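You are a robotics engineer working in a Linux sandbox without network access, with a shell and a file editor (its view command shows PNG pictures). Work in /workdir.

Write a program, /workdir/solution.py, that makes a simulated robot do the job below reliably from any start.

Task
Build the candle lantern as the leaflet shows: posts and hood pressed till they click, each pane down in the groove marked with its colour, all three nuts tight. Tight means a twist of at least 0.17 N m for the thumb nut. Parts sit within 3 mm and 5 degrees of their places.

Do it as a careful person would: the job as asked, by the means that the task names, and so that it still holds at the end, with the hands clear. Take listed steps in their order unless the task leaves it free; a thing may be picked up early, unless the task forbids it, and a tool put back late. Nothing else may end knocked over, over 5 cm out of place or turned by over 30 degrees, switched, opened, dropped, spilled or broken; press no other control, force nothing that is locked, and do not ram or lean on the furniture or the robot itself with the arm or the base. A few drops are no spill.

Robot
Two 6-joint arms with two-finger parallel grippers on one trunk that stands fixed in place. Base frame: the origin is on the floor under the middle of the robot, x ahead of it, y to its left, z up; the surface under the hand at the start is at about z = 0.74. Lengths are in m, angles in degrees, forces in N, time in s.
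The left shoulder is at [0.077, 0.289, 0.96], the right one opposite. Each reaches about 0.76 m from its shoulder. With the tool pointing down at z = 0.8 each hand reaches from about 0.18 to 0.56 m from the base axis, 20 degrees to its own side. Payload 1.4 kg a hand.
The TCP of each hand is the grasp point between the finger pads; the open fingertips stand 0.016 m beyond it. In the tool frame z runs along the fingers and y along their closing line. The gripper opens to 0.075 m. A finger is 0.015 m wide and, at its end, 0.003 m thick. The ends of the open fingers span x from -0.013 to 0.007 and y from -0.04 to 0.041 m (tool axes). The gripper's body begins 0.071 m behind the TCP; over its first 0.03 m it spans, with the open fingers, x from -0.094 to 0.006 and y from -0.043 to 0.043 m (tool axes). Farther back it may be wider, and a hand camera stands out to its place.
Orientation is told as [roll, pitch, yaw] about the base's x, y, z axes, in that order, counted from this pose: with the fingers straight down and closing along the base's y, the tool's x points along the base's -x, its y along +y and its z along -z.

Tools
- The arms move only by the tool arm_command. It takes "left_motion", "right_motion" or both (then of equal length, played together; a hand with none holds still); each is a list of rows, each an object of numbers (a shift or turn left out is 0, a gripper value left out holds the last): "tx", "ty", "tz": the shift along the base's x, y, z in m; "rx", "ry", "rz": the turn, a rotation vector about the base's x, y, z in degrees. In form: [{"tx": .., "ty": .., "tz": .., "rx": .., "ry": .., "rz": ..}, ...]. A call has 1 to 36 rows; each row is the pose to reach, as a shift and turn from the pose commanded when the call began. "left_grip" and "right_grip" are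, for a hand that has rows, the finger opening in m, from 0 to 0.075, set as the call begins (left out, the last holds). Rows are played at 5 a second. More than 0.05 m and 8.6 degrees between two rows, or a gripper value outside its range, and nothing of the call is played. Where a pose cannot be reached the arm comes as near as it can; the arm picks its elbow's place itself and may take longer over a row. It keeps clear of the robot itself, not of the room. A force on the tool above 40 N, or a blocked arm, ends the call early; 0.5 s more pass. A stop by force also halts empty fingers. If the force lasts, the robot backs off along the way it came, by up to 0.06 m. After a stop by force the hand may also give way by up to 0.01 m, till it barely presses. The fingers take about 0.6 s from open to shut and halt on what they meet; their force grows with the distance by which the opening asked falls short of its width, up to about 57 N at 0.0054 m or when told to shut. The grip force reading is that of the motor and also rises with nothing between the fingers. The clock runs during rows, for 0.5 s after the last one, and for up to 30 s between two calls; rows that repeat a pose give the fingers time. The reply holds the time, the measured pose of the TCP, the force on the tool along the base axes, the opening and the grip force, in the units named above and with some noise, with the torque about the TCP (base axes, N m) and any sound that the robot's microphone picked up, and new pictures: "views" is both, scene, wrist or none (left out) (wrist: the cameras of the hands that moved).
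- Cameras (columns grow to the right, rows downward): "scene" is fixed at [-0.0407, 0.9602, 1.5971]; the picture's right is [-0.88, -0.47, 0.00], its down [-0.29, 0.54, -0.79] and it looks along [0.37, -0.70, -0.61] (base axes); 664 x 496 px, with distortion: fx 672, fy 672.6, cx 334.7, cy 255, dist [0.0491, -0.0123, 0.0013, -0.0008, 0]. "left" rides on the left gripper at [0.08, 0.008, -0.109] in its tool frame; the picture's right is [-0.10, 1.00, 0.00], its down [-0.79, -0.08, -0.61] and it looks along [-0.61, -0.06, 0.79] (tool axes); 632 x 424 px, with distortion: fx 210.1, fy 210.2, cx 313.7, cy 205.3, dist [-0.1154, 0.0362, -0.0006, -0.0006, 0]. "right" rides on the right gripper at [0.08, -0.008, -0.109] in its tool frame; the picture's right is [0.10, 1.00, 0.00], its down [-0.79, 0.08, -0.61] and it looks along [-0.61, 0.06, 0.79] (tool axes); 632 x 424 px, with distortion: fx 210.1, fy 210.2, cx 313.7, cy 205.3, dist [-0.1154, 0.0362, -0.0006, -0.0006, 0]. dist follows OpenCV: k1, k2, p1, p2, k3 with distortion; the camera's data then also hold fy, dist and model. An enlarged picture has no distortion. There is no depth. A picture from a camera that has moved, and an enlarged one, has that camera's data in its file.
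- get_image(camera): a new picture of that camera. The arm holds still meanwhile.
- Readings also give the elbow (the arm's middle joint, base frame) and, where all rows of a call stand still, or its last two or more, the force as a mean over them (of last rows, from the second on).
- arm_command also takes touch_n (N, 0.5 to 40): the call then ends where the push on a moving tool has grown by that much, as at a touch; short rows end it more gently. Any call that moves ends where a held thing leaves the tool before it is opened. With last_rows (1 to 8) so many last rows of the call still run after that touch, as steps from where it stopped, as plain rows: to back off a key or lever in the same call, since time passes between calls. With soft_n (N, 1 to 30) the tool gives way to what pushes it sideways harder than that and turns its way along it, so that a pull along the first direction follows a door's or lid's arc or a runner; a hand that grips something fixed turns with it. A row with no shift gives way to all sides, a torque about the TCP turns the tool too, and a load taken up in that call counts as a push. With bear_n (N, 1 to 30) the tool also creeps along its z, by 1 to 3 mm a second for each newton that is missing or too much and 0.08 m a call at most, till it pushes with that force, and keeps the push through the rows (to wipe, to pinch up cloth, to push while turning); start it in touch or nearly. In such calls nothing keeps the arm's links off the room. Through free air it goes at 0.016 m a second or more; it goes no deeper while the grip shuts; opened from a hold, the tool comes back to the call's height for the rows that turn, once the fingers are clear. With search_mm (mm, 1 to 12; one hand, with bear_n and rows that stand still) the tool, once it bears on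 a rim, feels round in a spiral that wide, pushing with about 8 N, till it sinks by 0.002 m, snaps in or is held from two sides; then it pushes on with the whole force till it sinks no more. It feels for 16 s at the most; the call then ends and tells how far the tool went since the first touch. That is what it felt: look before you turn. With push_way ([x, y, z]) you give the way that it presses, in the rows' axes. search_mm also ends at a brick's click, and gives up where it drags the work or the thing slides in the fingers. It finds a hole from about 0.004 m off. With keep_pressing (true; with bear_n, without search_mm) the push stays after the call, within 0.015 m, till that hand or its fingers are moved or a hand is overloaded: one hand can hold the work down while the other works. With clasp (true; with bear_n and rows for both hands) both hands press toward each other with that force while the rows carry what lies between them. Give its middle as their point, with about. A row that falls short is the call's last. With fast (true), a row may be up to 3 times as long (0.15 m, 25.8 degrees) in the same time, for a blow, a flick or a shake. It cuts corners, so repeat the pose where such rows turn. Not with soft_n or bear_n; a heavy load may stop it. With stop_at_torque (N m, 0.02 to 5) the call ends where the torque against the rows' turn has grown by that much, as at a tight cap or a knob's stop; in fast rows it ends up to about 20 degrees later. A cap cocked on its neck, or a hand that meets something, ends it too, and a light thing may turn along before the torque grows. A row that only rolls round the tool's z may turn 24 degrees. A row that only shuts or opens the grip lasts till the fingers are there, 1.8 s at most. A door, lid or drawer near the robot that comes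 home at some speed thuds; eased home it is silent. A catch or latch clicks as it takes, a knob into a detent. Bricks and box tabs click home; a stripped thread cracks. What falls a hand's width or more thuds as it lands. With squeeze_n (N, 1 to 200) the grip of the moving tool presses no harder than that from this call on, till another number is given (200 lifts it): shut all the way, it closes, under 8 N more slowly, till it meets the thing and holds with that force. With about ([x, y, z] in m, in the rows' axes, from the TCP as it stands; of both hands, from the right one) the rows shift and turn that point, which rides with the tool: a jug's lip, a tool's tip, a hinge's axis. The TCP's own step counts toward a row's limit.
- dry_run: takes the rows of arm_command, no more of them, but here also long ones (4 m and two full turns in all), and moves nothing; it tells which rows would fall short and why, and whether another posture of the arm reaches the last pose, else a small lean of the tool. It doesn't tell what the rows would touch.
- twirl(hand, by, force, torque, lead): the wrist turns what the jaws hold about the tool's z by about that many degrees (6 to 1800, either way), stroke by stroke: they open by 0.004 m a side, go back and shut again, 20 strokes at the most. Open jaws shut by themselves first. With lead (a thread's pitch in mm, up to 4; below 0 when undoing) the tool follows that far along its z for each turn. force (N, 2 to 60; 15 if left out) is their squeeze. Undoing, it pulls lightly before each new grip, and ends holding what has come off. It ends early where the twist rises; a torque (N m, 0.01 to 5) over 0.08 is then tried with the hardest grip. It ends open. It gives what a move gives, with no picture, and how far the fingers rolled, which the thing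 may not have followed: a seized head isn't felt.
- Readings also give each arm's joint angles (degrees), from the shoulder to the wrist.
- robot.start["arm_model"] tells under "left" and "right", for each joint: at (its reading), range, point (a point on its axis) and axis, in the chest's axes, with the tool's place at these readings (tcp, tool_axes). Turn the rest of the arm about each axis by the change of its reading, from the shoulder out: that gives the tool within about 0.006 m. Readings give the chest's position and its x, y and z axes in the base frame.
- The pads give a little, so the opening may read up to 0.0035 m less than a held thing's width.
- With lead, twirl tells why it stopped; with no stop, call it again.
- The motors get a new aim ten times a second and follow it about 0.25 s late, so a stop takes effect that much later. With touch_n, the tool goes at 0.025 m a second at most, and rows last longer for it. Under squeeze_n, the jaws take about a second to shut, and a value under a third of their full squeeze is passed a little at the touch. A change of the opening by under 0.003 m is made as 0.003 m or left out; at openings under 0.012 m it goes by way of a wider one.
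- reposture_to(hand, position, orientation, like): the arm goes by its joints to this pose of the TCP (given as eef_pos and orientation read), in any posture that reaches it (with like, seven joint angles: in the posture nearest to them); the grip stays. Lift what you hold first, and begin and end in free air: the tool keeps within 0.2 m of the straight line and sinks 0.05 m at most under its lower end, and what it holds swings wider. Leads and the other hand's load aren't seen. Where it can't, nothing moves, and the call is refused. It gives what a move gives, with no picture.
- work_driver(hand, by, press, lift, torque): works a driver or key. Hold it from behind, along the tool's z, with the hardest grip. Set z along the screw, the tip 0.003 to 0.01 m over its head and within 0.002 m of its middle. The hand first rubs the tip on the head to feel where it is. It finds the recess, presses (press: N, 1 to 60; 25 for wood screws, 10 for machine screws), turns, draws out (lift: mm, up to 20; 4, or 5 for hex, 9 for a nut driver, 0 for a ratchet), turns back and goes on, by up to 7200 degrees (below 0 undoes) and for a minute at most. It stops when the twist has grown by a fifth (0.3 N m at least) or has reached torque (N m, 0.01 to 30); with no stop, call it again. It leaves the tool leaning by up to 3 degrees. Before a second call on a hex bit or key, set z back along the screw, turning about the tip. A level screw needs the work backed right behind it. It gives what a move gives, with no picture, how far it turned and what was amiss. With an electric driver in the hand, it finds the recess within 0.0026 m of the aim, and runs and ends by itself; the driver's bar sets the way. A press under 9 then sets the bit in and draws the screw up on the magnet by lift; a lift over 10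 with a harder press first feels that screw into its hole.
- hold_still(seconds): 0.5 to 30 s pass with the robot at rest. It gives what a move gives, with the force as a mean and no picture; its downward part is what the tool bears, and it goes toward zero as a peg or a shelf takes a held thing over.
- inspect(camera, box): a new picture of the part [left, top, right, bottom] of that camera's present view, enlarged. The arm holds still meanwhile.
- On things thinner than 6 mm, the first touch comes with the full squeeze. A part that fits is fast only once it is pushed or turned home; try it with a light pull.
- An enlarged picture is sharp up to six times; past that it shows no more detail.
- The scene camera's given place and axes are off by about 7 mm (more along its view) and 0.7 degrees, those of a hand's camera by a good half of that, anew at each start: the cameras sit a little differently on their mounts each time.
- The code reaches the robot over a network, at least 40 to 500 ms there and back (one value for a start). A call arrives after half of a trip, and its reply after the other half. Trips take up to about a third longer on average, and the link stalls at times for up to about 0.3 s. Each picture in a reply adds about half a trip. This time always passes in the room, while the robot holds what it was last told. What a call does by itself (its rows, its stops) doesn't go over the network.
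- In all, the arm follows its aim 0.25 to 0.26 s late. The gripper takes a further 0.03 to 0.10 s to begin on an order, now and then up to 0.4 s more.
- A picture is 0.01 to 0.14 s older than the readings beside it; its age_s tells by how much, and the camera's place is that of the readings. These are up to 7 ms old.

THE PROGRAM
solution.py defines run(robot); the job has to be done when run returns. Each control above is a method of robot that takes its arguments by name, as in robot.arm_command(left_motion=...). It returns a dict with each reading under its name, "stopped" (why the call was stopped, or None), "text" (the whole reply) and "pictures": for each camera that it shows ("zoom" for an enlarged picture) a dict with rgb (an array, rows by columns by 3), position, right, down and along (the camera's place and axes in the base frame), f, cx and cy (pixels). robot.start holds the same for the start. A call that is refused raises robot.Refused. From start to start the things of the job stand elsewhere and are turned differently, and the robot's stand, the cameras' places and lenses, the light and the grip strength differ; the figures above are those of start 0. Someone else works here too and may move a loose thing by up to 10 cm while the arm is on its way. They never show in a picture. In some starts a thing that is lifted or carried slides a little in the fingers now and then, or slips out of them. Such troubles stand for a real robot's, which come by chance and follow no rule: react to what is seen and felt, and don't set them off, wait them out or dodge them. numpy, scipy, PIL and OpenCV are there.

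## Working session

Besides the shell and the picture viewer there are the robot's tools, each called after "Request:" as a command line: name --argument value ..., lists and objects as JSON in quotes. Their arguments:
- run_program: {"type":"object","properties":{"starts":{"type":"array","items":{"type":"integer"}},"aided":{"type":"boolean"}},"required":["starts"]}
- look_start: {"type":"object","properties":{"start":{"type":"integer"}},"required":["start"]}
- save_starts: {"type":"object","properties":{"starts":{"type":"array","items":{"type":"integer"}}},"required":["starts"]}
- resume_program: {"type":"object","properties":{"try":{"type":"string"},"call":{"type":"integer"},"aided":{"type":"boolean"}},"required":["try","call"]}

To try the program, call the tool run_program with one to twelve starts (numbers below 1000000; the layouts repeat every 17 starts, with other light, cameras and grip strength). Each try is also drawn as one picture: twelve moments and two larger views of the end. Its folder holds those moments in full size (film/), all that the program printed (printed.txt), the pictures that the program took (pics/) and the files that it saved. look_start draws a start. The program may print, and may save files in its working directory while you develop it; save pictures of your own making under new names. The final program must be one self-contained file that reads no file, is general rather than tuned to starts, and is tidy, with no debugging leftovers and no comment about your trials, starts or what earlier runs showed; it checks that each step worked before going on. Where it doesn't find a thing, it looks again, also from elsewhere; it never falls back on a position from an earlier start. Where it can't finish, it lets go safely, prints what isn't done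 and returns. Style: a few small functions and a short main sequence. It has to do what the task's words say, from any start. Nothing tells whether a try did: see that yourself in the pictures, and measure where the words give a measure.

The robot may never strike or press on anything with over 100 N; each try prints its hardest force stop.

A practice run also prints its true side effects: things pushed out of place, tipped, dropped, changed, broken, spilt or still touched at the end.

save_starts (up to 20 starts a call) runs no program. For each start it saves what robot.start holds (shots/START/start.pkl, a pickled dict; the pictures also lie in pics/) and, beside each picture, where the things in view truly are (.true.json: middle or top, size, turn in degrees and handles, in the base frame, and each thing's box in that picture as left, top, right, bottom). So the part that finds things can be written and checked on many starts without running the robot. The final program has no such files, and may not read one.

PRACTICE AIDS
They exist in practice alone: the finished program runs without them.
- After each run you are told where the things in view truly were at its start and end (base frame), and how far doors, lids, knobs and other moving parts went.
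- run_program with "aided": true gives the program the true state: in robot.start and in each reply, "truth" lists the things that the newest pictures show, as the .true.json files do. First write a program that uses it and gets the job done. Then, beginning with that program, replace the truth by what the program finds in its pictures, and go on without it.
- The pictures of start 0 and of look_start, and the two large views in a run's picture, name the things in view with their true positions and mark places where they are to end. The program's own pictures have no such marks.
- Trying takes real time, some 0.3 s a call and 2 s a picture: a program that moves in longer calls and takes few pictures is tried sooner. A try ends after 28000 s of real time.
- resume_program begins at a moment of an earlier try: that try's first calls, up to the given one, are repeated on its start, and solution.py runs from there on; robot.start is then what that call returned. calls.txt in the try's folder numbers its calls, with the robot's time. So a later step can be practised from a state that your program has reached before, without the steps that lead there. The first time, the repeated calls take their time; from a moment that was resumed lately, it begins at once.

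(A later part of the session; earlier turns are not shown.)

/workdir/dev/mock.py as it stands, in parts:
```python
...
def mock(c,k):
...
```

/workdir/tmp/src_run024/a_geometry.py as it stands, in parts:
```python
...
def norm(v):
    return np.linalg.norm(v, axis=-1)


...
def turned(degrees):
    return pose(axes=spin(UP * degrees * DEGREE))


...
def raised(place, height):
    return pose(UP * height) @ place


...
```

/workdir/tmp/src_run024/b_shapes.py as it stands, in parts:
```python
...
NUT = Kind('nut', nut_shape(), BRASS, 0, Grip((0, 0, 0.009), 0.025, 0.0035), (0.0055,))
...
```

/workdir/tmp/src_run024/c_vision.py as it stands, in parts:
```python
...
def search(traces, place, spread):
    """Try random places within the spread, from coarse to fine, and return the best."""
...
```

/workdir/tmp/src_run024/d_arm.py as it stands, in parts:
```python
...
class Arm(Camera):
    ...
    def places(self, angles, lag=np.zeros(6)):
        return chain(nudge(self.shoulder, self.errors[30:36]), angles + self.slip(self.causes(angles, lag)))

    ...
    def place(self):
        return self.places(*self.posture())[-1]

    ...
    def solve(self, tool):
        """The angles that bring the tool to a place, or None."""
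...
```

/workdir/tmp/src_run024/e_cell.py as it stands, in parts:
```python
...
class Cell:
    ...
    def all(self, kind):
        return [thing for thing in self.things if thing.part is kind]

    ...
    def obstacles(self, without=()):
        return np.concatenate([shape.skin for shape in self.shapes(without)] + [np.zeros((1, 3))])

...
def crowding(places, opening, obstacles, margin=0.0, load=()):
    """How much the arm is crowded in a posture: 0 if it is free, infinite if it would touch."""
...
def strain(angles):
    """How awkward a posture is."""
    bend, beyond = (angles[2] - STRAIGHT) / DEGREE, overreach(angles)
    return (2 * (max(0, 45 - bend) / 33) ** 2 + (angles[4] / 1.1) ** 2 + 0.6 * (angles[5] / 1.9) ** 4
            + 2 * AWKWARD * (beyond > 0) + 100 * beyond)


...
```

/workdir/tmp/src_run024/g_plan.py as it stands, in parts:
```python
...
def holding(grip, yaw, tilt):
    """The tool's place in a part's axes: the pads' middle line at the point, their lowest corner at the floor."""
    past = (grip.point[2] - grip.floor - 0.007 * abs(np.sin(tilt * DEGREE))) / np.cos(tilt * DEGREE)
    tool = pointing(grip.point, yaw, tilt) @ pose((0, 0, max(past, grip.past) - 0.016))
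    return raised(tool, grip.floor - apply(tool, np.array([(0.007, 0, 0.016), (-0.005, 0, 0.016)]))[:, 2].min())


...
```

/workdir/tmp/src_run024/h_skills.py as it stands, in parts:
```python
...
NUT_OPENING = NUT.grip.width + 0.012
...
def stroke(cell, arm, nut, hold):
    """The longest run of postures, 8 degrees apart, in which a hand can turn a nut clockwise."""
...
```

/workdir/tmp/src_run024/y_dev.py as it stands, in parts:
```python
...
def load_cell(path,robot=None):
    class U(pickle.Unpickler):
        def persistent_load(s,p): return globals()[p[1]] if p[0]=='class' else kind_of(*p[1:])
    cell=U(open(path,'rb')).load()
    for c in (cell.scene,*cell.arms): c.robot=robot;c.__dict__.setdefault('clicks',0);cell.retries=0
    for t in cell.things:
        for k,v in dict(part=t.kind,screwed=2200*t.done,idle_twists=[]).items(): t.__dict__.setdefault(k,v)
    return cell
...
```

```bash
cd /workdir && awk -F'[][ ]' '{n=substr($2,2)+0} n>=478 && n<=526' runs/024_start352/log.txt | grep -v "travel\|take over\|register" | sed -E 's/ cpu[0-9]+//; s/miss.*mm/mm/' | cut -c1-150 | tail -58; awk -F'[][ ]' '{n=substr($2,2)+0} n>=570 && n<=612' runs/024_start352/log.txt | grep -v "travel\|take over\|register\|candidates\|MISHAP\|PLAN\|PASS" | sed -E 's/ cpu[0-9]+//; s/miss.*mm/mm/' | cut -c1-150 | grep -v "glide left" | tail -32
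```

```text
[c482 1027s] WAY pane 0.924993469265928 right 26
[c483 1036s]     glide left mm [ 1.3  0.1 -0.8] w 0.00
[c484 1040s]     glide right mm [ 0.9 -0.6 -0.2] w 0.00
[c485 1040s]   fit#308 reach_for pane right q=0.59 at [0.3585 0.0949 0.7484] d [-1.6 -1.1 -0.1] [ 0.4 -0.4  1.7]
[c486 1042s]     glide right mm [0.5 0.3 0.7] w 0.00
[c487 1044s]     glide right mm [ 0.4 -0.9 -0.4] w 0.00
[c488 1045s] pinched pane 0.0018
[c490 1052s]     glide right mm [ 0.7 -1.1 -2.1] w 0.48
[c491 1057s]     glide right mm [-0.8  2.3  1.4] w 0.45
[c492 1062s]     glide left mm [ 1.3  0.7 -0. ] w 0.00
[c494 1062s]   fit#311 measure pane right+left q=0.55 at [ 0.4303 -0.0089  0.876 ] d [3.3 1.9 0.5] [ 0.1 -0.2 -0. ]
[c494 1062s]   fit#312 measure pane right+left q=0.63 at [ 0.4301 -0.0091  0.876 ] d [3.1 1.7 0.6] [-0.3  0.5 -0.2]
[c494 1062s]     off [ -2.9   2.  127.4] [-0.7 -0.  -0.5]
[c495 1065s]     glide right mm [-0.8  1.8  0.1] w 0.47
[c496 1066s]     glide right mm [-0.8  1.7  0.1] w 0.49
[c497 1068s]     glide right mm [-0.2  1.7  0.5] w 0.46
[c499 1068s]   fit#315 measure pane right+left q=0.63 at [ 0.43   -0.011   0.8725] d [-0.  -0.1  0.1] [-0.  0. -0.]
[c499 1068s]   fit#316 measure pane right+left q=0.63 at [ 0.43   -0.0111  0.8725] d [ 0.  -0.1  0.2] [-0.1  0.  -0. ]
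[c499 1068s]     off [ -1.4   1.1 124.1] [0.2 0.  0.3]
[c500 1071s]     glide right mm [0.2 1.1 1.9] w 0.44
[c501 1072s]     glide right mm [-0.5  0.9  0.2] w 0.44
[c503 1072s]   fit#319 measure pane right+left q=0.64 at [ 0.429  -0.0116  0.8702] d [ 0.1 -0.   2.3] [ 0.  -0.1 -0. ]
[c503 1072s]   fit#320 measure pane right+left q=0.64 at [ 0.4291 -0.0115  0.8707] d [0.1 0.  2.7] [ 0.1 -0.1 -0.1]
[c503 1072s]     off [ -1.3  -0.4 121.6] [-0.1  0.1  0.2]
[c504 1076s]     glide right mm [-0.9  0.5  0.1] w 0.45
[c506 1076s]   fit#323 measure pane right+left q=0.64 at [ 0.4289 -0.0114  0.8705] d [0.1 0.  0.3] [ 0. -0. -0.]
[c506 1076s]   fit#324 measure pane right+left q=0.63 at [ 0.4288 -0.0114  0.8707] d [0.  0.1 0.4] [ 0.1 -0.  -0. ]
[c506 1076s]     off [ -1.1  -0.5 121.9] [-0.1  0.   0.2]
[c507 1079s]     glide right mm [-0.2 -0.1  0.7] w 0.44
[c509 1079s]   fit#327 measure pane right+left q=0.60 at [ 0.4294 -0.0116  0.8701] d [-0.1 -0.1  2.2] [-0.  0.  0.]
[c509 1079s]   fit#328 measure pane right+left q=0.62 at [ 0.4294 -0.0116  0.8708] d [-0.1 -0.   2.9] [ 0.  0. -0.]
[c509 1079s]     off [ -1.1  -0.  121.3] [-0.   0.   0.2]
[c510 1082s]     glide right mm [-0.7  0.7  1.3] w 0.44
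[c511 1083s]     glide right mm [-0.   0.6 -0.5] w 0.43
[c513 1083s]   fit#331 measure pane right+left q=0.57 at [ 0.4301 -0.0116  0.8666] d [-0.1 -0.  -0.1] [-0.   0.1  0. ]
[c513 1083s]   fit#332 measure pane right+left q=0.63 at [ 0.4301 -0.0116  0.8703] d [-0.1 -0.1  3.6] [-0.1  0.1 -0. ]
[c513 1083s]     off [ -0.8   0.7 118.2] [0. 0. 0.]
[c514 1087s]     glide right mm [-0.5  1.2  1.5] w 0.43
[c514 1087s]     off [ -1.1   0.4 110. ] [ 0.1 -0.   0.1]
[c515 1091s]     glide right mm [-0.5  0.7  0.4] w 0.43
[c517 1091s]   fit#335 measure pane right+left q=0.52 at [ 0.4293 -0.0119  0.7647] d [-0.2 -0.2  0. ] [-0.  0.  0.]
[c517 1091s]   fit#336 measure pane right+left q=0.51 at [ 0.4294 -0.0121  0.7667] d [-0.1 -0.4  2.1] [-0.1 -0.   0.1]
[c517 1091s]     off [-0.2 -0.1 16.2] [ 0.1 -0.1  0. ]
[c518 1094s]     glide right mm [-0.8  0.7  0.8] w 0.43
[c520 1094s]   fit#339 measure pane right+left q=0.51 at [ 0.4289 -0.0117  0.7609] d [-0.1 -0.1  0.1] [-0.  0.  0.]
[c520 1094s]   fit#340 measure pane right+left q=0.49 at [ 0.4289 -0.0118  0.7613] d [ 0.  -0.2  0.5] [-0.1 -0.   0.1]
[c520 1094s]     off [-0.1 -0.2 12.5] [ 0.  -0.1  0. ]
[c521 1098s]     glide right mm [-0.8  0.8  5.1] w 0.43
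[c521 1098s]     off [-0.7 -0.1  5.6] [ 0.1 -0.2  0.1]
[c523 1098s]   fit#343 measure pane right+left q=0.44 at [ 0.4283 -0.0106  0.7543] d [-0.  -0.   0.4] [-0.  0.  0.]
[c523 1098s]   fit#344 measure pane right+left q=0.45 at [ 0.4291 -0.0108  0.7541] d [ 0.8 -0.2  0.3] [ 0.3 -0.7  0.1]
[c523 1098s]     off [-0.1 -0.1  6.1] [-0.  -0.1  0. ]
[c524 1107s]     wriggled
[c524 1107s]     off [1.5 0.  6.6] [ 0.  -0.4 -0.1]
[c526 1107s]   fit#347 measure pane right+left q=0.47 at [ 0.4294 -0.0119  0.7545] d [-0.1 -0.1  0.1] [-0.  0. -0.]
[c526 1107s]   fit#348 measure pane right+left q=0.46 at [ 0.4296 -0.0123  0.7544] d [ 0.2 -0.4 -0.1] [-0.  -0.   0.1]
[c526 1107s]     off [1.  0.1 6.1] [-0.  -0.3 -0. ]
[c526 1107s] RIM pane 0.0075
[c572 1189s]   fit#402 see_held pane right q=0.43 at [ 0.2667 -0.4992  0.8963] d [ 25.3 -15.2   6.1] [ -8.7 -14.1   1.7]
[c574 1192s] FOUND base 0 0.5496706325619267 None [0.0009 0.0007 0.    ]
[c574 1192s] WAY pane inf None 90
[c577 1197s]   fit#406 see_held pane right q=0.55 at [ 0.2706 -0.5018  0.8841] d [  4.3  -2.7 -12.1] [ 0.  -1.2 -0.2]
[c579 1200s] FOUND base 0 0.5578111677738293 None [-0.0005 -0.0003  0.    ]
[c579 1200s] WAY pane inf None 90
[c582 1206s]   fit#411 see_held pane right q=0.62 at [ 0.2381 -0.4823  0.8803] d [-32.2  19.4  -3.7] [ 2.8  4.3 -0.5]
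[c584 1208s] FOUND base 0 0.544984322496558 None [ 0.0005 -0.0002  0.    ]
[c584 1208s] WAY pane inf None 90
[c587 1214s]   fit#415 see_held pane right q=0.70 at [ 0.2246 -0.4739  0.8819] d [-13.1   8.4   1.5] [ 2.1  3.1 -0.2]
[c589 1217s] FOUND base 0 0.5303585530780054 None [-0.0005 -0.0007  0.    ]
[c591 1224s]   fit#421 settle base left q=0.55 at [0.3954 0.0435 0.7405] d [ 2.3 -0.1  0.5] [ 0.3  0.1 -0. ]
[c591 1224s] settle [0.5473 0.5709]
[c591 1224s] WAY pane inf None 90
[c594 1228s]   fit#422 see_held pane right q=0.66 at [ 0.2231 -0.4729  0.8839] d [-1.5  0.9  1.9] [ 0.5  0.9 -0.1]
[c596 1233s] FOUND base 0 0.5392784560566631 None [-0.0023  0.001   0.    ]
[c596 1233s] WAY pane inf None 90
[c597 1233s] GAVE UP pane
[c599 1244s] CHECKPOINT 599 pane
[c599 1244s] WAY pane 0.3737998502031116 left 10
[c601 1249s]   fit#426 reach_for pane left q=0.57 at [0.3826 0.2975 0.7462] d [0.8 2.4 0.2] [ 1.1 -0.3 -3.9]
[c604 1254s] pinched pane 0.002
[c609 1274s]    TEXT ['heard: crash, thud']
[c609 1274s]     glide right mm [-0.3  2.9  2. ] w 0.37
[c611 1274s]   fit#429 measure pane left+right q=0.50 at [0.3302 0.0407 0.8724] d [-0.1 -1.4 -0.6] [-0.2  0.  -0. ]
[c611 1274s]   fit#430 measure pane left+right q=0.50 at [0.33   0.0406 0.8669] d [-0.2 -1.5 -6.2] [ 0.   0.  -0.1]
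[c611 1274s]     off [  0.3   0.2 125.4] [ 0.3 -0.1 -0.3]
```

```bash
cd /workdir/dev && cat > h1.py <<'E'
import re,glob,numpy as np,collections
np.set_printoptions(precision=1,suppress=True,linewidth=200)
S=collections.defaultdict(list)
num=lambda s:np.array(s.split(),float)
for f in sorted(glob.glob('../runs/02[034]_*/log.txt')):
    kind=None
    for l in open(f):
        if m:=re.search(r'\] pinched (\w+)',l): kind=m[1];firm=[];slid=[];pair=[];pressed=False
        elif kind and (m:=re.search(r'measure (\w+) \S+ q=([\d.]+) at \[.*?\] d \[(.*?)\]',l)):
            pair.append((float(m[2]),num(m[3])[2]))
            if len(pair)==2:
                if pair[1][0]>pair[0][0]+.08: slid.append(pair[1][1])
                else: firm.append(pair[0][1])
                pair=[]
        elif kind and '    pressed 5' in l: pressed=True
        elif kind and pressed and (m:=re.search(r'    off \[(.*?)\]',l)):
            S[kind].append((num(m[1])[2],sum(firm),sum(slid),f.split('/')[2]+l.split()[0]));kind=None
for k,v in S.items():
    h,a,b=np.array([x[:3] for x in v]).T;P=(0,2,10,50,90,98,100)
    print(k,len(v),'\n  as is   ',np.percentile(h,P),'\n  no firm ',np.percentile(h-a,P),'\n  none    ',np.percentile(h-a-b,P),' slid adopted',(b!=0).sum())
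print([(round(x[0],1),round(x[1],1),round(x[2],1)) for x in S['pane'] if abs(x[2])>1.5 or abs(x[0])>2.5 or abs(x[0]-x[1])>2.5])
E
python3 h1.py | sed 's/np.float64//g'
```

```text
cup 36 
  as is    [-1.2 -1.2 -0.8 -0.3 -0.   0.3  0.5] 
  no firm  [-1.6 -1.5 -0.5  0.2  0.9  1.4  1.7] 
  none     [-1.6 -1.5 -0.5  0.2  0.9  1.4  1.7]  slid adopted 0
candle 35 
  as is    [-1.5 -1.4 -1.   1.3  3.4  4.7  6.6] 
  no firm  [-3.7 -2.3 -0.8  1.6  3.5  6.3  7. ] 
  none     [-3.7 -2.3 -0.7  2.   3.9  9.  13.4]  slid adopted 1
sleeve 108 
  as is    [-2.  -2.  -1.6 -0.8  0.   0.4  0.7] 
  no firm  [-3.  -1.7 -1.  -0.1  0.7  1.1  1.5] 
  none     [-3.  -1.7 -1.  -0.1  0.8  1.4 16.1]  slid adopted 2
frame 36 
  as is    [-1.6 -1.6 -1.1 -0.3  0.1  0.3  0.3] 
  no firm  [-1.8 -1.6 -1.1 -0.2  0.9  2.4  4. ] 
  none     [-1.8 -1.6 -1.1 -0.2  0.9  2.4  4. ]  slid adopted 0
pane 254 
  as is    [-4.2 -1.8 -0.9  0.2  1.   2.3  3.9] 
  no firm  [-6.8 -3.2 -1.   0.1  0.9  2.1  6.5] 
  none     [-2.8 -1.9 -1.   0.1  0.9  1.6  6. ]  slid adopted 22
roof 36 
  as is    [-1.2 -1.  -0.6 -0.2  0.5  0.6  0.7] 
  no firm  [-1.2 -0.9 -0.6  0.1  1.1  1.8  2.4] 
  none     [-1.2 -0.8 -0.5  0.2  1.5  5.8  6.4]  slid adopted 2
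nut 104 
  as is    [-2.  -1.5 -1.2 -0.2  0.4  0.7  1. ] 
  no firm  [-2.3 -1.2 -0.7  0.2  1.4  1.9  3.9] 
  none     [-2.3 -1.2 -0.7  0.2  1.4  1.9  3.9]  slid adopted 0
[((-0.1), (0.1), (-5.9)), ((1.6), (-1.1), (3.6)), ((3.3), (0.8), (-0.3)), ((2.6), (-0.3), (3.4)), ((-0.3), (-0.3), (2.6)), ((0.5), (0.8), (2.5)), ((0.6), (5.1), (-5.1)), ((-1.2), (2.0), (-1.4)), ((2.9), (2.1), 0), ((-0.5), (3.9), (-2.4)), ((3.5), (3.4), 0), ((0.4), (6.5), (-6.5)), ((2.3), (-2.3), 0), ((3.9), (-2.6), (0.5)), ((-1.6), (2.4), (-1.5)), ((-4.2), (-1.8), (-1.3)), ((-2.7), (-2.6), (-0.1)), ((0.6), (7.4), (-7.3)), ((0.3), (-1.8), (2.9))]
```

```bash
cd /workdir && awk -F'[][ ]' '{n=substr($2,2)+0} n>=1196 && n<=1236' runs/024_start353/log.txt | grep -v "travel\|take over\|candidates\|glide" | sed -E 's/ cpu[0-9]+//' | cut -c1-150 | head -30; grep -h STROKE runs/024*/log.txt | awk '{print $5,$6,$7}' | sort | uniq -c | sort -k4n | head -40 | tr '\n' ';'; cd dev; cat > s34.py <<'E'
from mock import *
c=load_cell('/workdir/runs/024_start353/mh1202.cell');mock(c,0)
nut=min(c.all(NUT),key=lambda t:norm(t.place[:3,3]-(.456,-.002,.878)));ob=c.obstacles([nut])
for arm in c.arms:
  for tilt in (10,18,26):
    hold=holding(NUT.grip,0,tilt);r=[]
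    for angle in range(0,360,16):
        a=arm.solve(raised(nut.place,.001)@turned(-angle)@hold)
        r.append('-' if a is None else '%.1f/%.1f'%(strain(a),crowding(arm.places(a),NUT_OPENING,ob)))
    print(arm.name,tilt,len(stroke(c,arm,nut,hold)),' '.join(r))
E
python3 s34.py
```

```text
[c1196 2357s]     turn 1 [0.02, 0.2, 0.36] [2.4, -1.7, 0.1] 0.0234 [ 0.1  0.1 -0.  -0.5  0.  -2.2]
[c1198 2359s] TIGHT after 2280 twist 0.28
[c1200 2360s]   fit#626 register base left q=0.64 at [0.4295 0.0699 0.7394] d [-2.7 -1.  -0.4] [ 0.2  0.2 -0.2]
[c1200 2360s]   fit#627 measure nut left q=0.63 at [0.358  0.0874 0.878 ] d [-0.1  0.4  0.2] [-0.   0.1 -0. ]
[c1200 2360s]   fit#628 measure nut left q=0.63 at [0.3578 0.0874 0.8782] d [-0.4  0.4  0.4] [ 0.5  0.9 -0. ]
[c1200 2360s]     off [ 0.2 -0.4  0.2] [ 0.  -0.1 -0. ]
[c1200 2360s] CHECKPOINT 1200 nut
[c1200 2360s] AGAIN
[c1200 2360s] STROKE left 10 20
[c1202 2371s]   fit#629 register base left q=0.68 at [0.4351 0.0689 0.7403] d [ 5.6 -1.   0.3] [-0.   0.  -0.1]
[c1202 2371s] MISHAP ('nut', None, array([ 0.456, -0.002,  0.878])) IndexError('list index out of range') ['persist', 'install', 'screw_down', 'reach_
[c1206 2377s] FOUND base 0 0.6638012101946601 None [-0.0029  0.0023 -0.0003]
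[c1206 2377s] STROKE left 10 20
[c1208 2384s]   fit#631 register base left q=0.69 at [0.4362 0.0681 0.7423] d [ 4.  -3.1  2.3] [-0.  -0.  -0.3]
[c1208 2384s] MISHAP ('nut', None, array([ 0.457, -0.003,  0.88 ])) IndexError('list index out of range') ['persist', 'install', 'screw_down', 'reach_
[c1212 2392s] FOUND base 0 0.6585504502445755 None [-0.0036  0.0035 -0.0023]
[c1212 2392s] STROKE left 10 20
[c1214 2398s]   fit#634 register base left q=0.69 at [0.4356 0.0678 0.7421] d [ 3.1 -3.8  2.1] [ 0.  -0.  -0.4]
[c1214 2398s] MISHAP ('nut', None, array([ 0.456, -0.003,  0.88 ])) IndexError('list index out of range') ['persist', 'install', 'screw_down', 'reach_
[c1218 2405s] FOUND base 0 0.6640656527182971 None [-0.0031  0.0038 -0.0021]
[c1218 2405s] STROKE left 10 20
[c1220 2412s]   fit#636 register base left q=0.69 at [0.4352 0.0681 0.7413] d [ 2.7 -3.5  1.3] [ 0.   0.  -0.4]
[c1220 2412s] MISHAP ('nut', None, array([ 0.456, -0.003,  0.879])) IndexError('list index out of range') ['persist', 'install', 'screw_down', 'reach_
[c1224 2418s] FOUND base 0 0.6595932767730277 None [-0.0027  0.0031 -0.0013]
[c1224 2418s] STROKE left 10 19
[c1226 2425s]   fit#638 register base left q=0.71 at [0.4356 0.0689 0.7418] d [ 3.1 -2.4  1.8] [ 0.  -0.  -0.3]
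[c1226 2425s] MISHAP ('nut', None, array([ 0.456, -0.002,  0.88 ])) IndexError('list index out of range') ['persist', 'install', 'screw_down', 'reach_
[c1230 2432s] FOUND base 0 0.6592185609125025 None [-0.0034  0.0023 -0.0018]
[c1230 2432s] STROKE left 10 20
[c1232 2439s]   fit#640 register base left q=0.13 at [0.4394 0.0654 0.7426] d [ 7.2 -5.8  2.6] [0.4 0.3 1.8]
      1 left 18 17;      1 left 26 18;      1 left 10 19;      8 left 10 20;      1 left 10 21;      1 left 18 21;      1 right 10 21;      1 right 10 23;      1 right 10 24;      2 left 10 24;      1 right 10 25;      2 left 10 26;      2 left 10 27;      2 right 10 27;      7 right 10 28;     22 left 10 28;      3 right 10 29;      8 left 10 29;left 10 0 27.9/0.0 28.3/0.0 28.9/0.0 - - - - - - - - - - - - - 28.8/0.0 28.3/0.0 27.9/0.0 27.6/0.0 27.6/0.0 27.6/0.0 27.8/0.0
left 18 20 0.1/0.0 0.3/0.0 0.7/0.0 25.8/0.0 - - - - - - - - - - - 23.6/0.0 0.6/0.0 0.2/0.0 0.0/0.0 0.0/0.0 0.0/0.0 0.0/0.0 0.0/0.0
left 26 20 0.1/0.0 0.2/0.0 0.4/0.0 25.6/0.0 - - - - - - - - - - - 21.8/0.0 0.3/0.0 0.1/0.0 0.1/0.0 0.0/0.0 0.0/0.0 0.0/0.0 0.1/0.0
right 10 0 - - - - - - - - - - - 23.3/0.0 22.5/0.0 22.1/0.0 21.9/0.0 21.8/0.0 21.8/0.0 21.8/0.0 22.0/0.0 22.4/0.0 22.9/0.0 - -
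right 18 21 - - - - - - - - - - - 0.7/0.0 0.3/0.0 0.1/0.0 0.0/0.0 0.0/0.0 0.0/0.0 0.0/0.0 0.1/0.0 0.2/0.0 0.6/0.0 - -
right 26 21 - - - - - - - - - - - 0.5/0.0 0.2/0.0 0.1/0.0 0.0/0.0 0.0/0.0 0.0/0.0 0.0/0.0 0.1/0.0 0.2/0.0 0.4/0.0 - -
```

```bash
cd /workdir && awk -F'[][ ]' '{n=substr($2,2)+0} n>=392 && n<=492' runs/024_start349/log.txt | grep "off \|RIM\|wriggled\|pressed\|TEXT\|MISHAP\|WAY\|see_held\|pinched" | sed -E 's/ cpu[0-9]+//; s/ +/ /g' | cut -c1-90 | paste - - | head -40; echo; awk -F'[][ ]' '{n=substr($2,2)+0} n>=1236 && n<=1312' runs/024_start350/log.txt | grep "off \|RIM\|wriggled\|pressed\|TEXT\|MISHAP\|WAY\|FOUND\|pinched\|SEATED" | sed -E 's/ cpu[0-9]+//; s/ +/ /g' | cut -c1-90 | paste - - | head -30
```

```text
[c395 741s] pinched post 0.0117	[c401 756s] off [-0.1 0.3 18.8] [ 0.2 -0.2 0.2]
[c405 759s] off [ 0.6 0.4 17.2] [ 0.2 -0.2 0.1]	[c410 764s] off [ 0.7 0.4 17.2] [ 0.2 -0.2 -0. ]
[c411 767s] off [ 1.4 2.2 16.8] [ 0.1 -0.3 0. ]	[c413 767s] off [ 0.7 0.4 17.4] [ 0.1 -0.2 -0. ]
[c414 775s] wriggled	[c414 775s] off [ 0.5 1. 18. ] [ 0.1 -0.2 0.1]
[c416 775s] off [-0. 0.4 17.5] [0.2 0. 0.2]	[c416 775s] RIM post 0.009
[c420 778s] off [ 0.2 0.1 17.6] [0.1 0. 0.1]	[c425 783s] off [ 0.4 -0. 17.5] [ 0. -0.1 0.1]
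[c426 786s] off [ 0.9 0. 16.9] [-0.1 -0.4 -0. ]	[c428 786s] off [ 0.3 0. 17.6] [-0. -0.1 0.1]
[c429 794s] wriggled	[c429 794s] off [ 0.1 -1.2 18.6] [ 0.1 -0.1 0. ]
[c431 794s] off [-0. 0.2 17.6] [ 0. -0.2 0.3]	[c431 794s] RIM post 0.009
[c434 796s] off [ 0.5 0.2 17.6] [0. 0. 0.1]	[c439 800s] off [ 0.5 0.2 17.4] [ 0. -0.1 0.1]
[c440 803s] off [ 1.6 -0.1 16.6] [ 0. -0.5 -0.1]	[c442 803s] off [ 0.6 0.1 17.4] [ 0. -0. 0.]
[c443 812s] wriggled	[c443 812s] off [-1. -0.2 18.2] [-0.1 0.2 0.1]
[c445 812s] off [-0.4 0.2 17.4] [ 0. -0.4 0.2]	[c445 812s] RIM post 0.009
[c450 816s] off [ 0.2 0.1 17.4] [ 0.2 -0.1 0.1]	[c455 820s] off [ 0.6 0.4 17.4] [ 0.3 -0.2 0.1]
[c456 823s] off [ 4.1 0.2 16.8] [ 0.1 -1. -0. ]	[c458 823s] off [ 1.5 0.3 17.2] [0.2 0.3 0.1]
[c459 832s] wriggled	[c459 832s] off [ 2.4 0.1 18.2] [0.3 0. 0.2]
[c461 832s] off [ 0.9 0.3 16.9] [0.2 1. 0.3]	[c461 832s] RIM post 0.009
[c461 832s] MISHAP ('post', 'right', array([0.377, 0.003, 0.765])) Trouble('the post does 	[c465 836s] fit#294 see_held post right q=0.72 at [ 0.372 -0.0002 0.8065] d [ -1.9 -2.3 -1
[c470 851s] WAY post 0.032763795485895635 right 0	[c475 870s] off [-0. 1.6 12.1] [-0.1 0.1 -0.2]
[c479 873s] off [ 0.3 1.3 15.3] [-0. 0.1 0.2]	[c484 877s] off [-2.4 0.5 9.6] [0.3 0.5 0.1]
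[c489 882s] off [-1.5 0.2 12.2] [0.3 0.5 0.1]	

[c1237 2362s] WAY hood 0.7277140142596574 right 34	[c1242 2371s] pinched hood 0.042
[c1248 2387s] off [-0. -0.5 20.7] [ 0.1 -0.1 -0.5]	[c1251 2389s] off [ 0.8 -0.5 19.1] [ 0. -0.3 -0.3]
[c1255 2392s] off [ 0.6 -0.2 13.9] [ 0. -0.2 -0.1]	[c1256 2395s] off [-0.1 -0.4 3.4] [-0.1 0. 0. ]
[c1257 2396s] off [ 0.6 -0.3 1.3] [-0.1 -0.1 0. ]	[c1258 2398s] pressed 12
[c1259 2400s] pressed 15	[c1260 2402s] pressed 18
[c1260 2402s] pressed 21	[c1260 2402s] pressed 25
[c1260 2402s] pressed 29	[c1260 2402s] off [-3.5 0.2 -3.8] [-0.4 1. 0.2]
[c1265 2406s] off [ 0.3 -0.1 1.6] [ 0.1 -0.1 0.1]	[c1265 2406s] SEATED hood [ 0.3 -0.1 1.6] 0.2
[c1265 2406s] MISHAP ('hood', None, array([0.431, 0.102, 0.921])) Trouble('the hood does n	[c1271 2423s] FOUND base 0 0.5786013192514619 None [ 0.0008 -0.001 -0. ]
[c1273 2427s] FOUND hood 0 0.4739874013609928 base [ 0.0005 -0.0004 0.0007]	[c1273 2427s] WAY hood 0.13950973286128662 left 10
[c1279 2437s] pinched hood 0.0423	[c1285 2448s] off [-1.7 0.2 20.5] [ 0.4 -0.4 0. ]
[c1290 2453s] off [ 0.8 1.6 19.7] [-0. -0.1 0.1]	[c1295 2457s] off [ 0.6 1.1 15.4] [ 0.1 -0.1 0.1]
[c1300 2461s] off [ 0.4 0.4 15.8] [-0.1 0. 0.1]	[c1301 2464s] off [-1.8 0.5 4.8] [-0.1 0.1 0.2]
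[c1302 2465s] off [-1.3 0.1 1.7] [0. 0.1 0.2]	[c1303 2467s] pressed 12
[c1304 2469s] pressed 15	[c1305 2471s] pressed 18
[c1306 2473s] TEXT ['heard: snap']	[c1306 2473s] pressed 21
[c1306 2473s] off [-1. -1.5 -2.3] [-0.3 0.2 -0.2]	
```

```bash
cd /workdir; cat build.sh; wc -l src/*.py; cat src/f_survey.py
```

```text
#!/bin/bash
cd /workdir/src
if [ "$1" = final ]; then cat [a-w]_*.py | grep -v '#DEV' > ../solution.py; else cat [a-w]_*.py y_dev.py > ../dev/lib.py; cat ../dev/lib.py ${1:-z_exp.py} > ../solution.py; fi
python3 -m py_compile ../solution.py
   111 src/a_geometry.py
   292 src/b_shapes.py
   202 src/c_vision.py
   331 src/d_arm.py
   273 src/e_cell.py
   343 src/f_survey.py
   120 src/g_plan.py
   360 src/h_skills.py
   229 src/w_main.py
    89 src/y_dev.py
    28 src/z_exp.py
    16 src/z_lag.py
    72 src/z_nut.py
     8 src/z_over.py
    25 src/z_tip.py
  2499 total
# ---------------------------------------------------------------- finding things

LANDMARKS = (BASE, ROOF, FRAME, POST_RACK, PANE_RACK)
LOOSE = (CUP, HOOD, NUT, NUT, NUT, CANDLE)
SEEN, SURE = 0.3, 0.42
LOOKALIKES = {
    BASE: [pose(), turned(60)],
    ROOF: [pose(), turned(60)],
    PANE_RACK: [pose((k * PITCH, 0, 0)) for k in (-1, 0, 1)],
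    POST_RACK: [pose((0, k * PITCH, 0)) @ turned(a) for k in (-1, 0, 1) for a in (0, 180)]}


def table_spots(point, radius, step):
    x, y = np.mgrid[0.24:0.84:step, -0.6:0.6:step]
    spots = np.c_[x.ravel(), y.ravel(), np.full(x.size, TABLE)]
    return spots[norm((spots - point)[:, :2]) < radius]


def clearance(points, obstacles):
    """How far each point lies from the nearest obstacle, seen from above."""
    return cKDTree(obstacles[:, :2]).query(points[:, :2])[0]


def new_thing(kind, place):
    thing = Thing(kind, place)
    for part, local in RACKED.get(kind, ()):
        Thing(part, place @ local, thing)
    return thing


def upright(place):
    return standing(place[:3, 3], heading(place[:3, 0]))


def candidates(cell, views, thing, point=0, radius=2):
    """Fits of a thing that may stand at any free spot near a point, the best first."""
    kind, shape, hiders = thing.kind, thing.whole(), cell.hiders(thing.family(), panes=True)
    spots = table_spots(point, radius, 0.008 if kind in LANDMARKS else 0.004)
    obstacles = cell.obstacles(thing.family())
    spots = spots[(clearance(spots, obstacles[obstacles[:, 2] < TABLE + 0.06]) > 0.01) & (spots[:, 0] > cell.edge)]
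    starts = [turned(heading(thing.place[:3, 0]) + a - kind.period / 2) for a in range(0, kind.period or 1, 12)]
    guesses = [guess @ turned(a) for guess in scan(views, shape, kind.hue, starts, spots, hiders)
               for a in range(0, kind.period or 1, 180)]
    fits = [fit(views, shape, guess, joined(doubt(0.005, 0.002, 0.3, 7), 0.3 * blur_of(views[0], guess)), hiders)
            for guess in guesses]
    return sorted((found for found in fits if found.count > 45), key=lambda found: -found.quality)


def scene_views(cell):
    for arm in cell.arms:
        park(cell, arm)
    return [cell.look(cell.scene, np.array([0.53, y, TABLE]), 0.3) for y in (0.3, 0, -0.3)]


def hand_views(cell):
    """Wide pictures of the table from the hands, one place after the other."""
    for x, y, tilt in ((0.48, 0.3, 10), (0.7, 0.35, 35), (0.42, 0.1, 5), (0.64, 0.08, 30)):
        for arm in cell.arms:
            point = np.array([x, y * arm.side, TABLE])
            yield view_from_above(cell, arm, point, 0.24, tilt)


def view_from_above(cell, arm, point, radius, tilt=10):
    for tilt, distance in itertools.product(range(tilt, 70, 5), (0.42, 0.47, 0.37)):
        angles = aloft(arm, gazing(point, distance, bearing_to(arm, point), tilt, 12))
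        if angles is not None and strain(angles) < 2:
            (travel if abs(point[1]) > 0.25 else go_alone)(cell, arm, angles)
            break
    return cell.look(arm, point, radius)


def find_landmarks(cell):
    """Search view after view.  A good fit outdoes poorer ones of the same thing or at the same place."""
    finds, doubtful = [], LANDMARKS
    for count, views in enumerate(itertools.chain([scene_views(cell)], ([view] for view in hand_views(cell)))):
        cell.things, qualities = [], {}
        finds += [(found, kind) for kind in doubtful for found in candidates(cell, views, new_thing(kind, pose()))]
        for found, kind in sorted(finds, key=lambda find: 0.1 * (find[1] is FRAME) - find[0].quality):
            free = clearance(apply(found.place, kind.shape.skin), cell.obstacles()).min() > 0.003
            if found.quality > SURE and kind not in qualities and free:
                cell.things += new_thing(kind, upright(found.place)).family()
                qualities[kind] = found.quality
        doubtful = [kind for kind in LANDMARKS if qualities.get(kind, 0) < (0.6 if count < 2 + cell.retries else SURE)]
        if not doubtful:
            return
    raise Trouble('not found: ' + ', '.join(kind.name for kind in doubtful))


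def note_scene(cell):
    """Let the fixed camera see the large things."""
    for thing in cell.things:
        if thing.kind in (BASE, ROOF, FRAME, POST_RACK):
            view = cell.look(cell.scene, thing.skin, 0.03)
            found = cell.fit(thing, [view], joined(blur_of(view, thing.place), doubt(0.004, 0.001, 0.1, 1.5)))
            if found.quality > SURE:
                cell.note(view, thing, found)
                cell.calibrate()


def vantages(cell, arm, random):
    """Postures from which an arm sees a large thing, with how that sight hangs on the arm's errors."""
    marks = [t for t in cell.things
             if t.kind is BASE or t.kind in (ROOF, FRAME, POST_RACK) and t.place[1, 3] * arm.side > 0]
    for thing, point in [(t, t.middle) for t in marks] * 200:
        distance, yaw, *leans = random.uniform((0.22, -80, 0, 5, -35), (0.42, 80, 55, 22, 35))
        angles = aloft(arm, gazing(point, distance, bearing_to(arm, point) + yaw, *leans))
        if angles is not None and strain(angles) < 2:
            slopes = carry(inverse(thing.place)) @ arm.placed((angles, np.zeros(6)))[1]
            slopes *= (0.3 / max(distance, 0.3)) ** 2
            yield thing, angles, np.linalg.solve(doubt(0.0005, 0.0005, 0.15, 0.15), slopes)


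def note_fingers(cell, arm):
    view = arm.look(arm.place[:3, 3], 0.045)
    found = fit([view], finger_shape(arm.opening), arm.places(*view.posture)[-1], doubt(0.004, 0.005, 0.4, 0.4))
    if found.quality > SEEN:
        cell.note(view, None, found)


def calibrate_arm(cell, arm, random):
    """Look at the fingers and at the large things, each time from where there is most to learn."""
    def worth(choice):
        thing, angles, slopes = choice
        news, known = slopes @ arm.spread, seen.count(thing)
        return (np.linalg.slogdet(np.eye(6) + news @ news.T)[1] - 0.5 * abs(angles - arm.angles).max()
                - (known * 0.5 - 20 * (count < 3) if thing.kind is BASE else known * 1.5))

    choices = list(vantages(cell, arm, random))
    for count in range(min(24, len(choices))):
        seen = [s.thing for s in cell.sightings if s.camera is arm]
        if len(seen) >= 15:
            return
        thing, angles, _ = choices.pop(np.argmax([worth(choice) for choice in choices]))
        with contextlib.suppress(Trouble):
            travel(cell, arm, angles, WIDE)
            if seen.count(None) < 2:
                note_fingers(cell, arm)
            view = cell.look(arm, thing.skin, 0.04 if len(seen) < 4 else 0.015)
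            found = cell.fit(thing, [view], joined(blur_of(view, thing.place), doubt(0.004, 0.001, 0.1, 1.5)))
            if found.quality > SEEN:
                cell.note(view, thing, found)
                cell.calibrate()
    raise Trouble(f'the {arm.name} camera does not make out the parts')


def close_views(cell, thing):
    """Pictures of a thing from near by, the most promising first."""
    point, obstacles, choices = thing.middle, cell.obstacles(), []
    hiders, skin = cell.hiders(thing.family()), apply(thing.place, thing.kind.shape.skin[::7])
    height, distances = (0.1, (0.21, 0.27, 0.33)) if thing.part in RESTS else (0.21, (0.27, 0.33, 0.4))
    for arm, yaw, tilt, distance in itertools.product(cell.arms, (0, -35, 35), (5, 20, 35, 50), distances):
        tool = gazing(point, distance, bearing_to(arm, point) + yaw, tilt, 12)
        angles = None if arm.children else aloft(arm, tool, height)
        if angles is not None and crowding(arm.places(angles), WIDE, obstacles) < 0.01:
            blocked = hidden(skin, (tool @ arm.mount)[:3, 3], hiders).mean()
            choices.append((5 * blocked + 10 * distance + 0.3 * strain(angles) - point[1] * arm.side, arm, angles))
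    for _, arm, angles in sorted(choices, key=lambda choice: choice[0])[:12:3]:
        go_alone(cell, arm, angles, WIDE)
        yield cell.look(arm, thing.skin, 0.03)


def look_closely(cell, thing):
    """Whether a near picture shows a thing about its place, which is then set right."""
    for view in close_views(cell, thing):
        found = cell.fit(thing, [view], joined(blur_of(view, thing.place), doubt(0.008, 0.0005, 0.1, 5)))
        if found.quality > SURE:
            thing.put(upright(found.place))
            return True
    return False


def resting_places(cell, views, thing, point=0, radius=2):
    """Fits of a thing on the table, with the kind that it then is, for each way in which it may rest."""
    last, finds = thing.kind, []
    for kind in RESTS.get(thing.part, [thing.part]):
        thing.kind = kind
        finds += [(found, kind) for found in candidates(cell, views, thing, point, radius)]
    thing.kind = last
    return sorted(finds, key=lambda find: -find[0].quality)


def confirm(cell, thing, hint):
    """Whether near pictures bear out a hint of a thing.  If so, they tell its place and how it rests."""
    last, finds = (thing.place, thing.parent), []
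    thing.put(upright(hint.place))
    for view in itertools.islice(close_views(cell, thing), 2):
        sighted = resting_places(cell, [view], thing, thing.place[:3, 3], 0.025)
        sighted.sort(key=lambda find: find[0].evidence)
        finds += {kind: (found, kind) for found, kind in sighted}.values()
    evidence = {kind: sum(found.evidence for found, its in finds if its is kind) for _, kind in finds}
    finds.sort(key=lambda find: (evidence[find[1]], find[0].evidence))
    say('CONFIRM', thing.part.name, [(rest_index(k), round(float(f.quality), 2), f.count) for f, k in finds[::-1]])  #DEV
    if not finds or finds[-1][0].quality < (SEEN + SURE) / 2:
        thing.put(*last)
        return False
    found, thing.kind = finds[-1]
    thing.put(upright(found.place))
    return True


def follow_hints(cell, views, thing):
    """Look closely wherever any one picture hints at a thing."""
    hints, tried = [found for view in views for found, _ in resting_places(cell, [view], thing)], []
    for hint in sorted(hints, key=lambda found: -found.quality):
        if len(tried) < 5 and all(norm(hint.place[:3, 3] - point) > 0.02 for point in tried):
            if confirm(cell, thing, hint):
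                return thing
            tried.append(hint.place[:3, 3])
    raise Trouble(f'the {thing.kind.name} is not to be found')


def settle(cell, thing):
    """Tell a thing's place from those in which it looks nearly the same."""
    changes = LOOKALIKES[thing.kind]
    shape, hiders, scores = thing.whole(), cell.hiders(thing.family()), np.zeros(len(changes))
    for view in close_views(cell, thing):
        found = cell.fit(thing, [view], joined(blur_of(view, thing.place), doubt(0.008, 0.001, 0.1, 2)))
        if found.quality > SEEN:
            thing.put(upright(found.place))
            scores += [Outline(view, shape, p, hiders).measure(p, 1)[2].mean() for p in found.place @ changes]
        say('settle',scores)  #DEV
        if np.ptp(np.sort(scores)[-2:]) > 0.015:
            return thing.put(thing.place @ changes[scores.argmax()])
    raise Trouble(f'it is unclear how the {thing.kind.name} stands')


def redness(view, points, hiders):
    """How much red exceeds green at those of the points that show."""
    points = points[view.shows(view.project(points)) & ~hidden(points, view.place[:3, 3], hiders + view.hiders)]
    red, green = (view.gather(view.light.transpose(2, 0, 1), k, points) for k in (0, 1))
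    return (red - green) / (red + green + 1e-3)


def read_colours(cell, thing, patches):
    """Which three of six patches (points, and the solids that spoil their look) are orange."""
    samples = [[] for _ in patches]
    for view in close_views(cell, thing):
        found = cell.fit(thing, [view], joined(blur_of(view, thing.place), doubt(0.002, 0.001, 0.1, 1)))
        shift, eye = found.place @ inverse(thing.place), view.place[:3, 3]
        for sample, (points, others) in zip(samples, patches):
            points = apply(shift, points)
            sample.extend(redness(view, points[~hidden(2 * points - eye, eye, others)], cell.hiders(thing.family())))
        if min(map(len, samples)) >= 10:
            levels = np.array([np.median(sample) for sample in samples])
            say('levels',levels)  #DEV
            if np.diff(np.sort(levels))[2] > 0.12:
                return levels > np.median(levels)
    raise Trouble(f'the colours on the {thing.kind.name} are unclear')


def read_marks(cell, base):
    mark = np.r_[oblong(0.002, 0.012, 0.016), oblong(0.002, 0.007, 0.016), oblong(0.002, 0.002, 0.016)]
    marks = read_colours(cell, base, [(apply(base.place @ corner(a, MARK_RADIUS, 0), mark), []) for a in SIDES])
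    cell.marks = dict(zip(SIDES, marks))


def read_panes(cell, rack):
    panes = rack.children
    face = np.array([(0, y, z) for y in np.linspace(-0.023, 0.023, 9) for z in np.linspace(0.04, 0.122, 14)])
    patches = [(apply(pane.place, face), [PANE.shape.solids[0].at(p.place) for p in panes if p is not pane])
               for pane in panes]
    for pane, orange in zip(panes, read_colours(cell, rack, patches)):
        pane.orange = orange


def find_edge(cell, views):
    """The table's front edge is where its bright top begins."""
    x, y = np.mgrid[0.15:0.45:0.002, -0.4:0.4:0.02]
    points, rises = np.stack([x, y, np.full(x.shape, TABLE)], -1), 0
    for view in views:
        light = view.gather(view.light.transpose(2, 0, 1), 1, points)
        rise = (light[4:] - light[:-4]) / (light[4:] + light[:-4] + 0.02)
        rises += np.where(np.minimum(light[4:], light[:-4]) > 0, np.clip(rise, -0.5, 0.5), 0).sum(1)
    cell.edge = x[2 + rises.argmax(), 0]


def find_loose(cell):
    missing, views, more = list(LOOSE), scene_views(cell), hand_views(cell)
    for count in (4, 2, 2):
        views += itertools.islice(more, count)
        for kind in dict.fromkeys(missing):
            for found in candidates(cell, views, Thing(kind, pose())):
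                free = clearance(apply(found.place, kind.shape.skin), cell.obstacles()).min() > 0.001
                if kind in missing and free and found.quality > SURE:
                    cell.things.append(Thing(kind, upright(found.place)))
                    missing.remove(kind)
        if not missing:
            break
    for kind in missing:
        cell.things.append(follow_hints(cell, views, Thing(kind, pose())))
    find_edge(cell, views)


def survey(cell):
    random = np.random.default_rng(len(cell.sightings))
    cell.things, cell.sightings, cell.edge = [], [], 0
    find_landmarks(cell)
    note_scene(cell)
    for arm in cell.arms:
        calibrate_arm(cell, arm, random)
        park(cell, arm)
    for kind in LOOKALIKES:
        settle(cell, *cell.all(kind))
    find_loose(cell)


def searching_views(cell, point):
    """Ever more pictures of the table: first around a point, then all over."""
    free = [arm for arm in cell.arms if not arm.children]
    arm = min(free, key=lambda arm: norm(point - arm.shoulder[:3, 3]))
    views = [view_from_above(cell, arm, point, 0.17)]
    yield views, 0.15
    views = views + scene_views(cell)
    yield views, 0.25
    more = hand_views(cell)
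    for _ in range(2):
        views = views + list(itertools.islice(more, 4))
        yield views, 2


def find_again(cell, thing, nooks=()):
    """Find a thing that may have moved or fallen: in one of the nooks (holder, place), or on the table."""
    thing.kind, last, hiders = thing.part, thing.place, cell.hiders(thing.family())
    point = standing(last[:3, 3])[:3, 3]
    for views, radius in searching_views(cell, point):
        finds = [(fit(views, thing.whole(), place, joined(blur_of(views[0], place), doubt(0.003, 0.002, 1, 2)), hiders),
                  holder) for holder, place in nooks]
        if all(found.quality < SURE for found, _ in finds):
            finds = [(found, None) for found, _ in resting_places(cell, views, thing, point, radius)]
        found, holder = max(finds, key=lambda find: find[0].quality, default=(Fit(), None))
        if found.quality > SURE and (holder or thing.part not in RESTS):
            thing.put(found.place if holder else upright(found.place), holder)
            break
        if found.quality > SURE and confirm(cell, thing, found):
            break
    else:
        follow_hints(cell, views, thing)
    say('FOUND', thing.kind.name, rest_index(thing.kind), found.quality, holder and holder.kind.name, thing.place[:3, 3] - last[:3, 3])  #DEV
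    if thing.kind in LOOKALIKES and norm(gap(last, thing.place) * (10, 10, 0, 0, 0, 1)) > 0.1:
        settle(cell, thing)
        thing.put(min(thing.place @ thing.kind.turns(), key=lambda place: norm(gap(last, place)[3:])))
```

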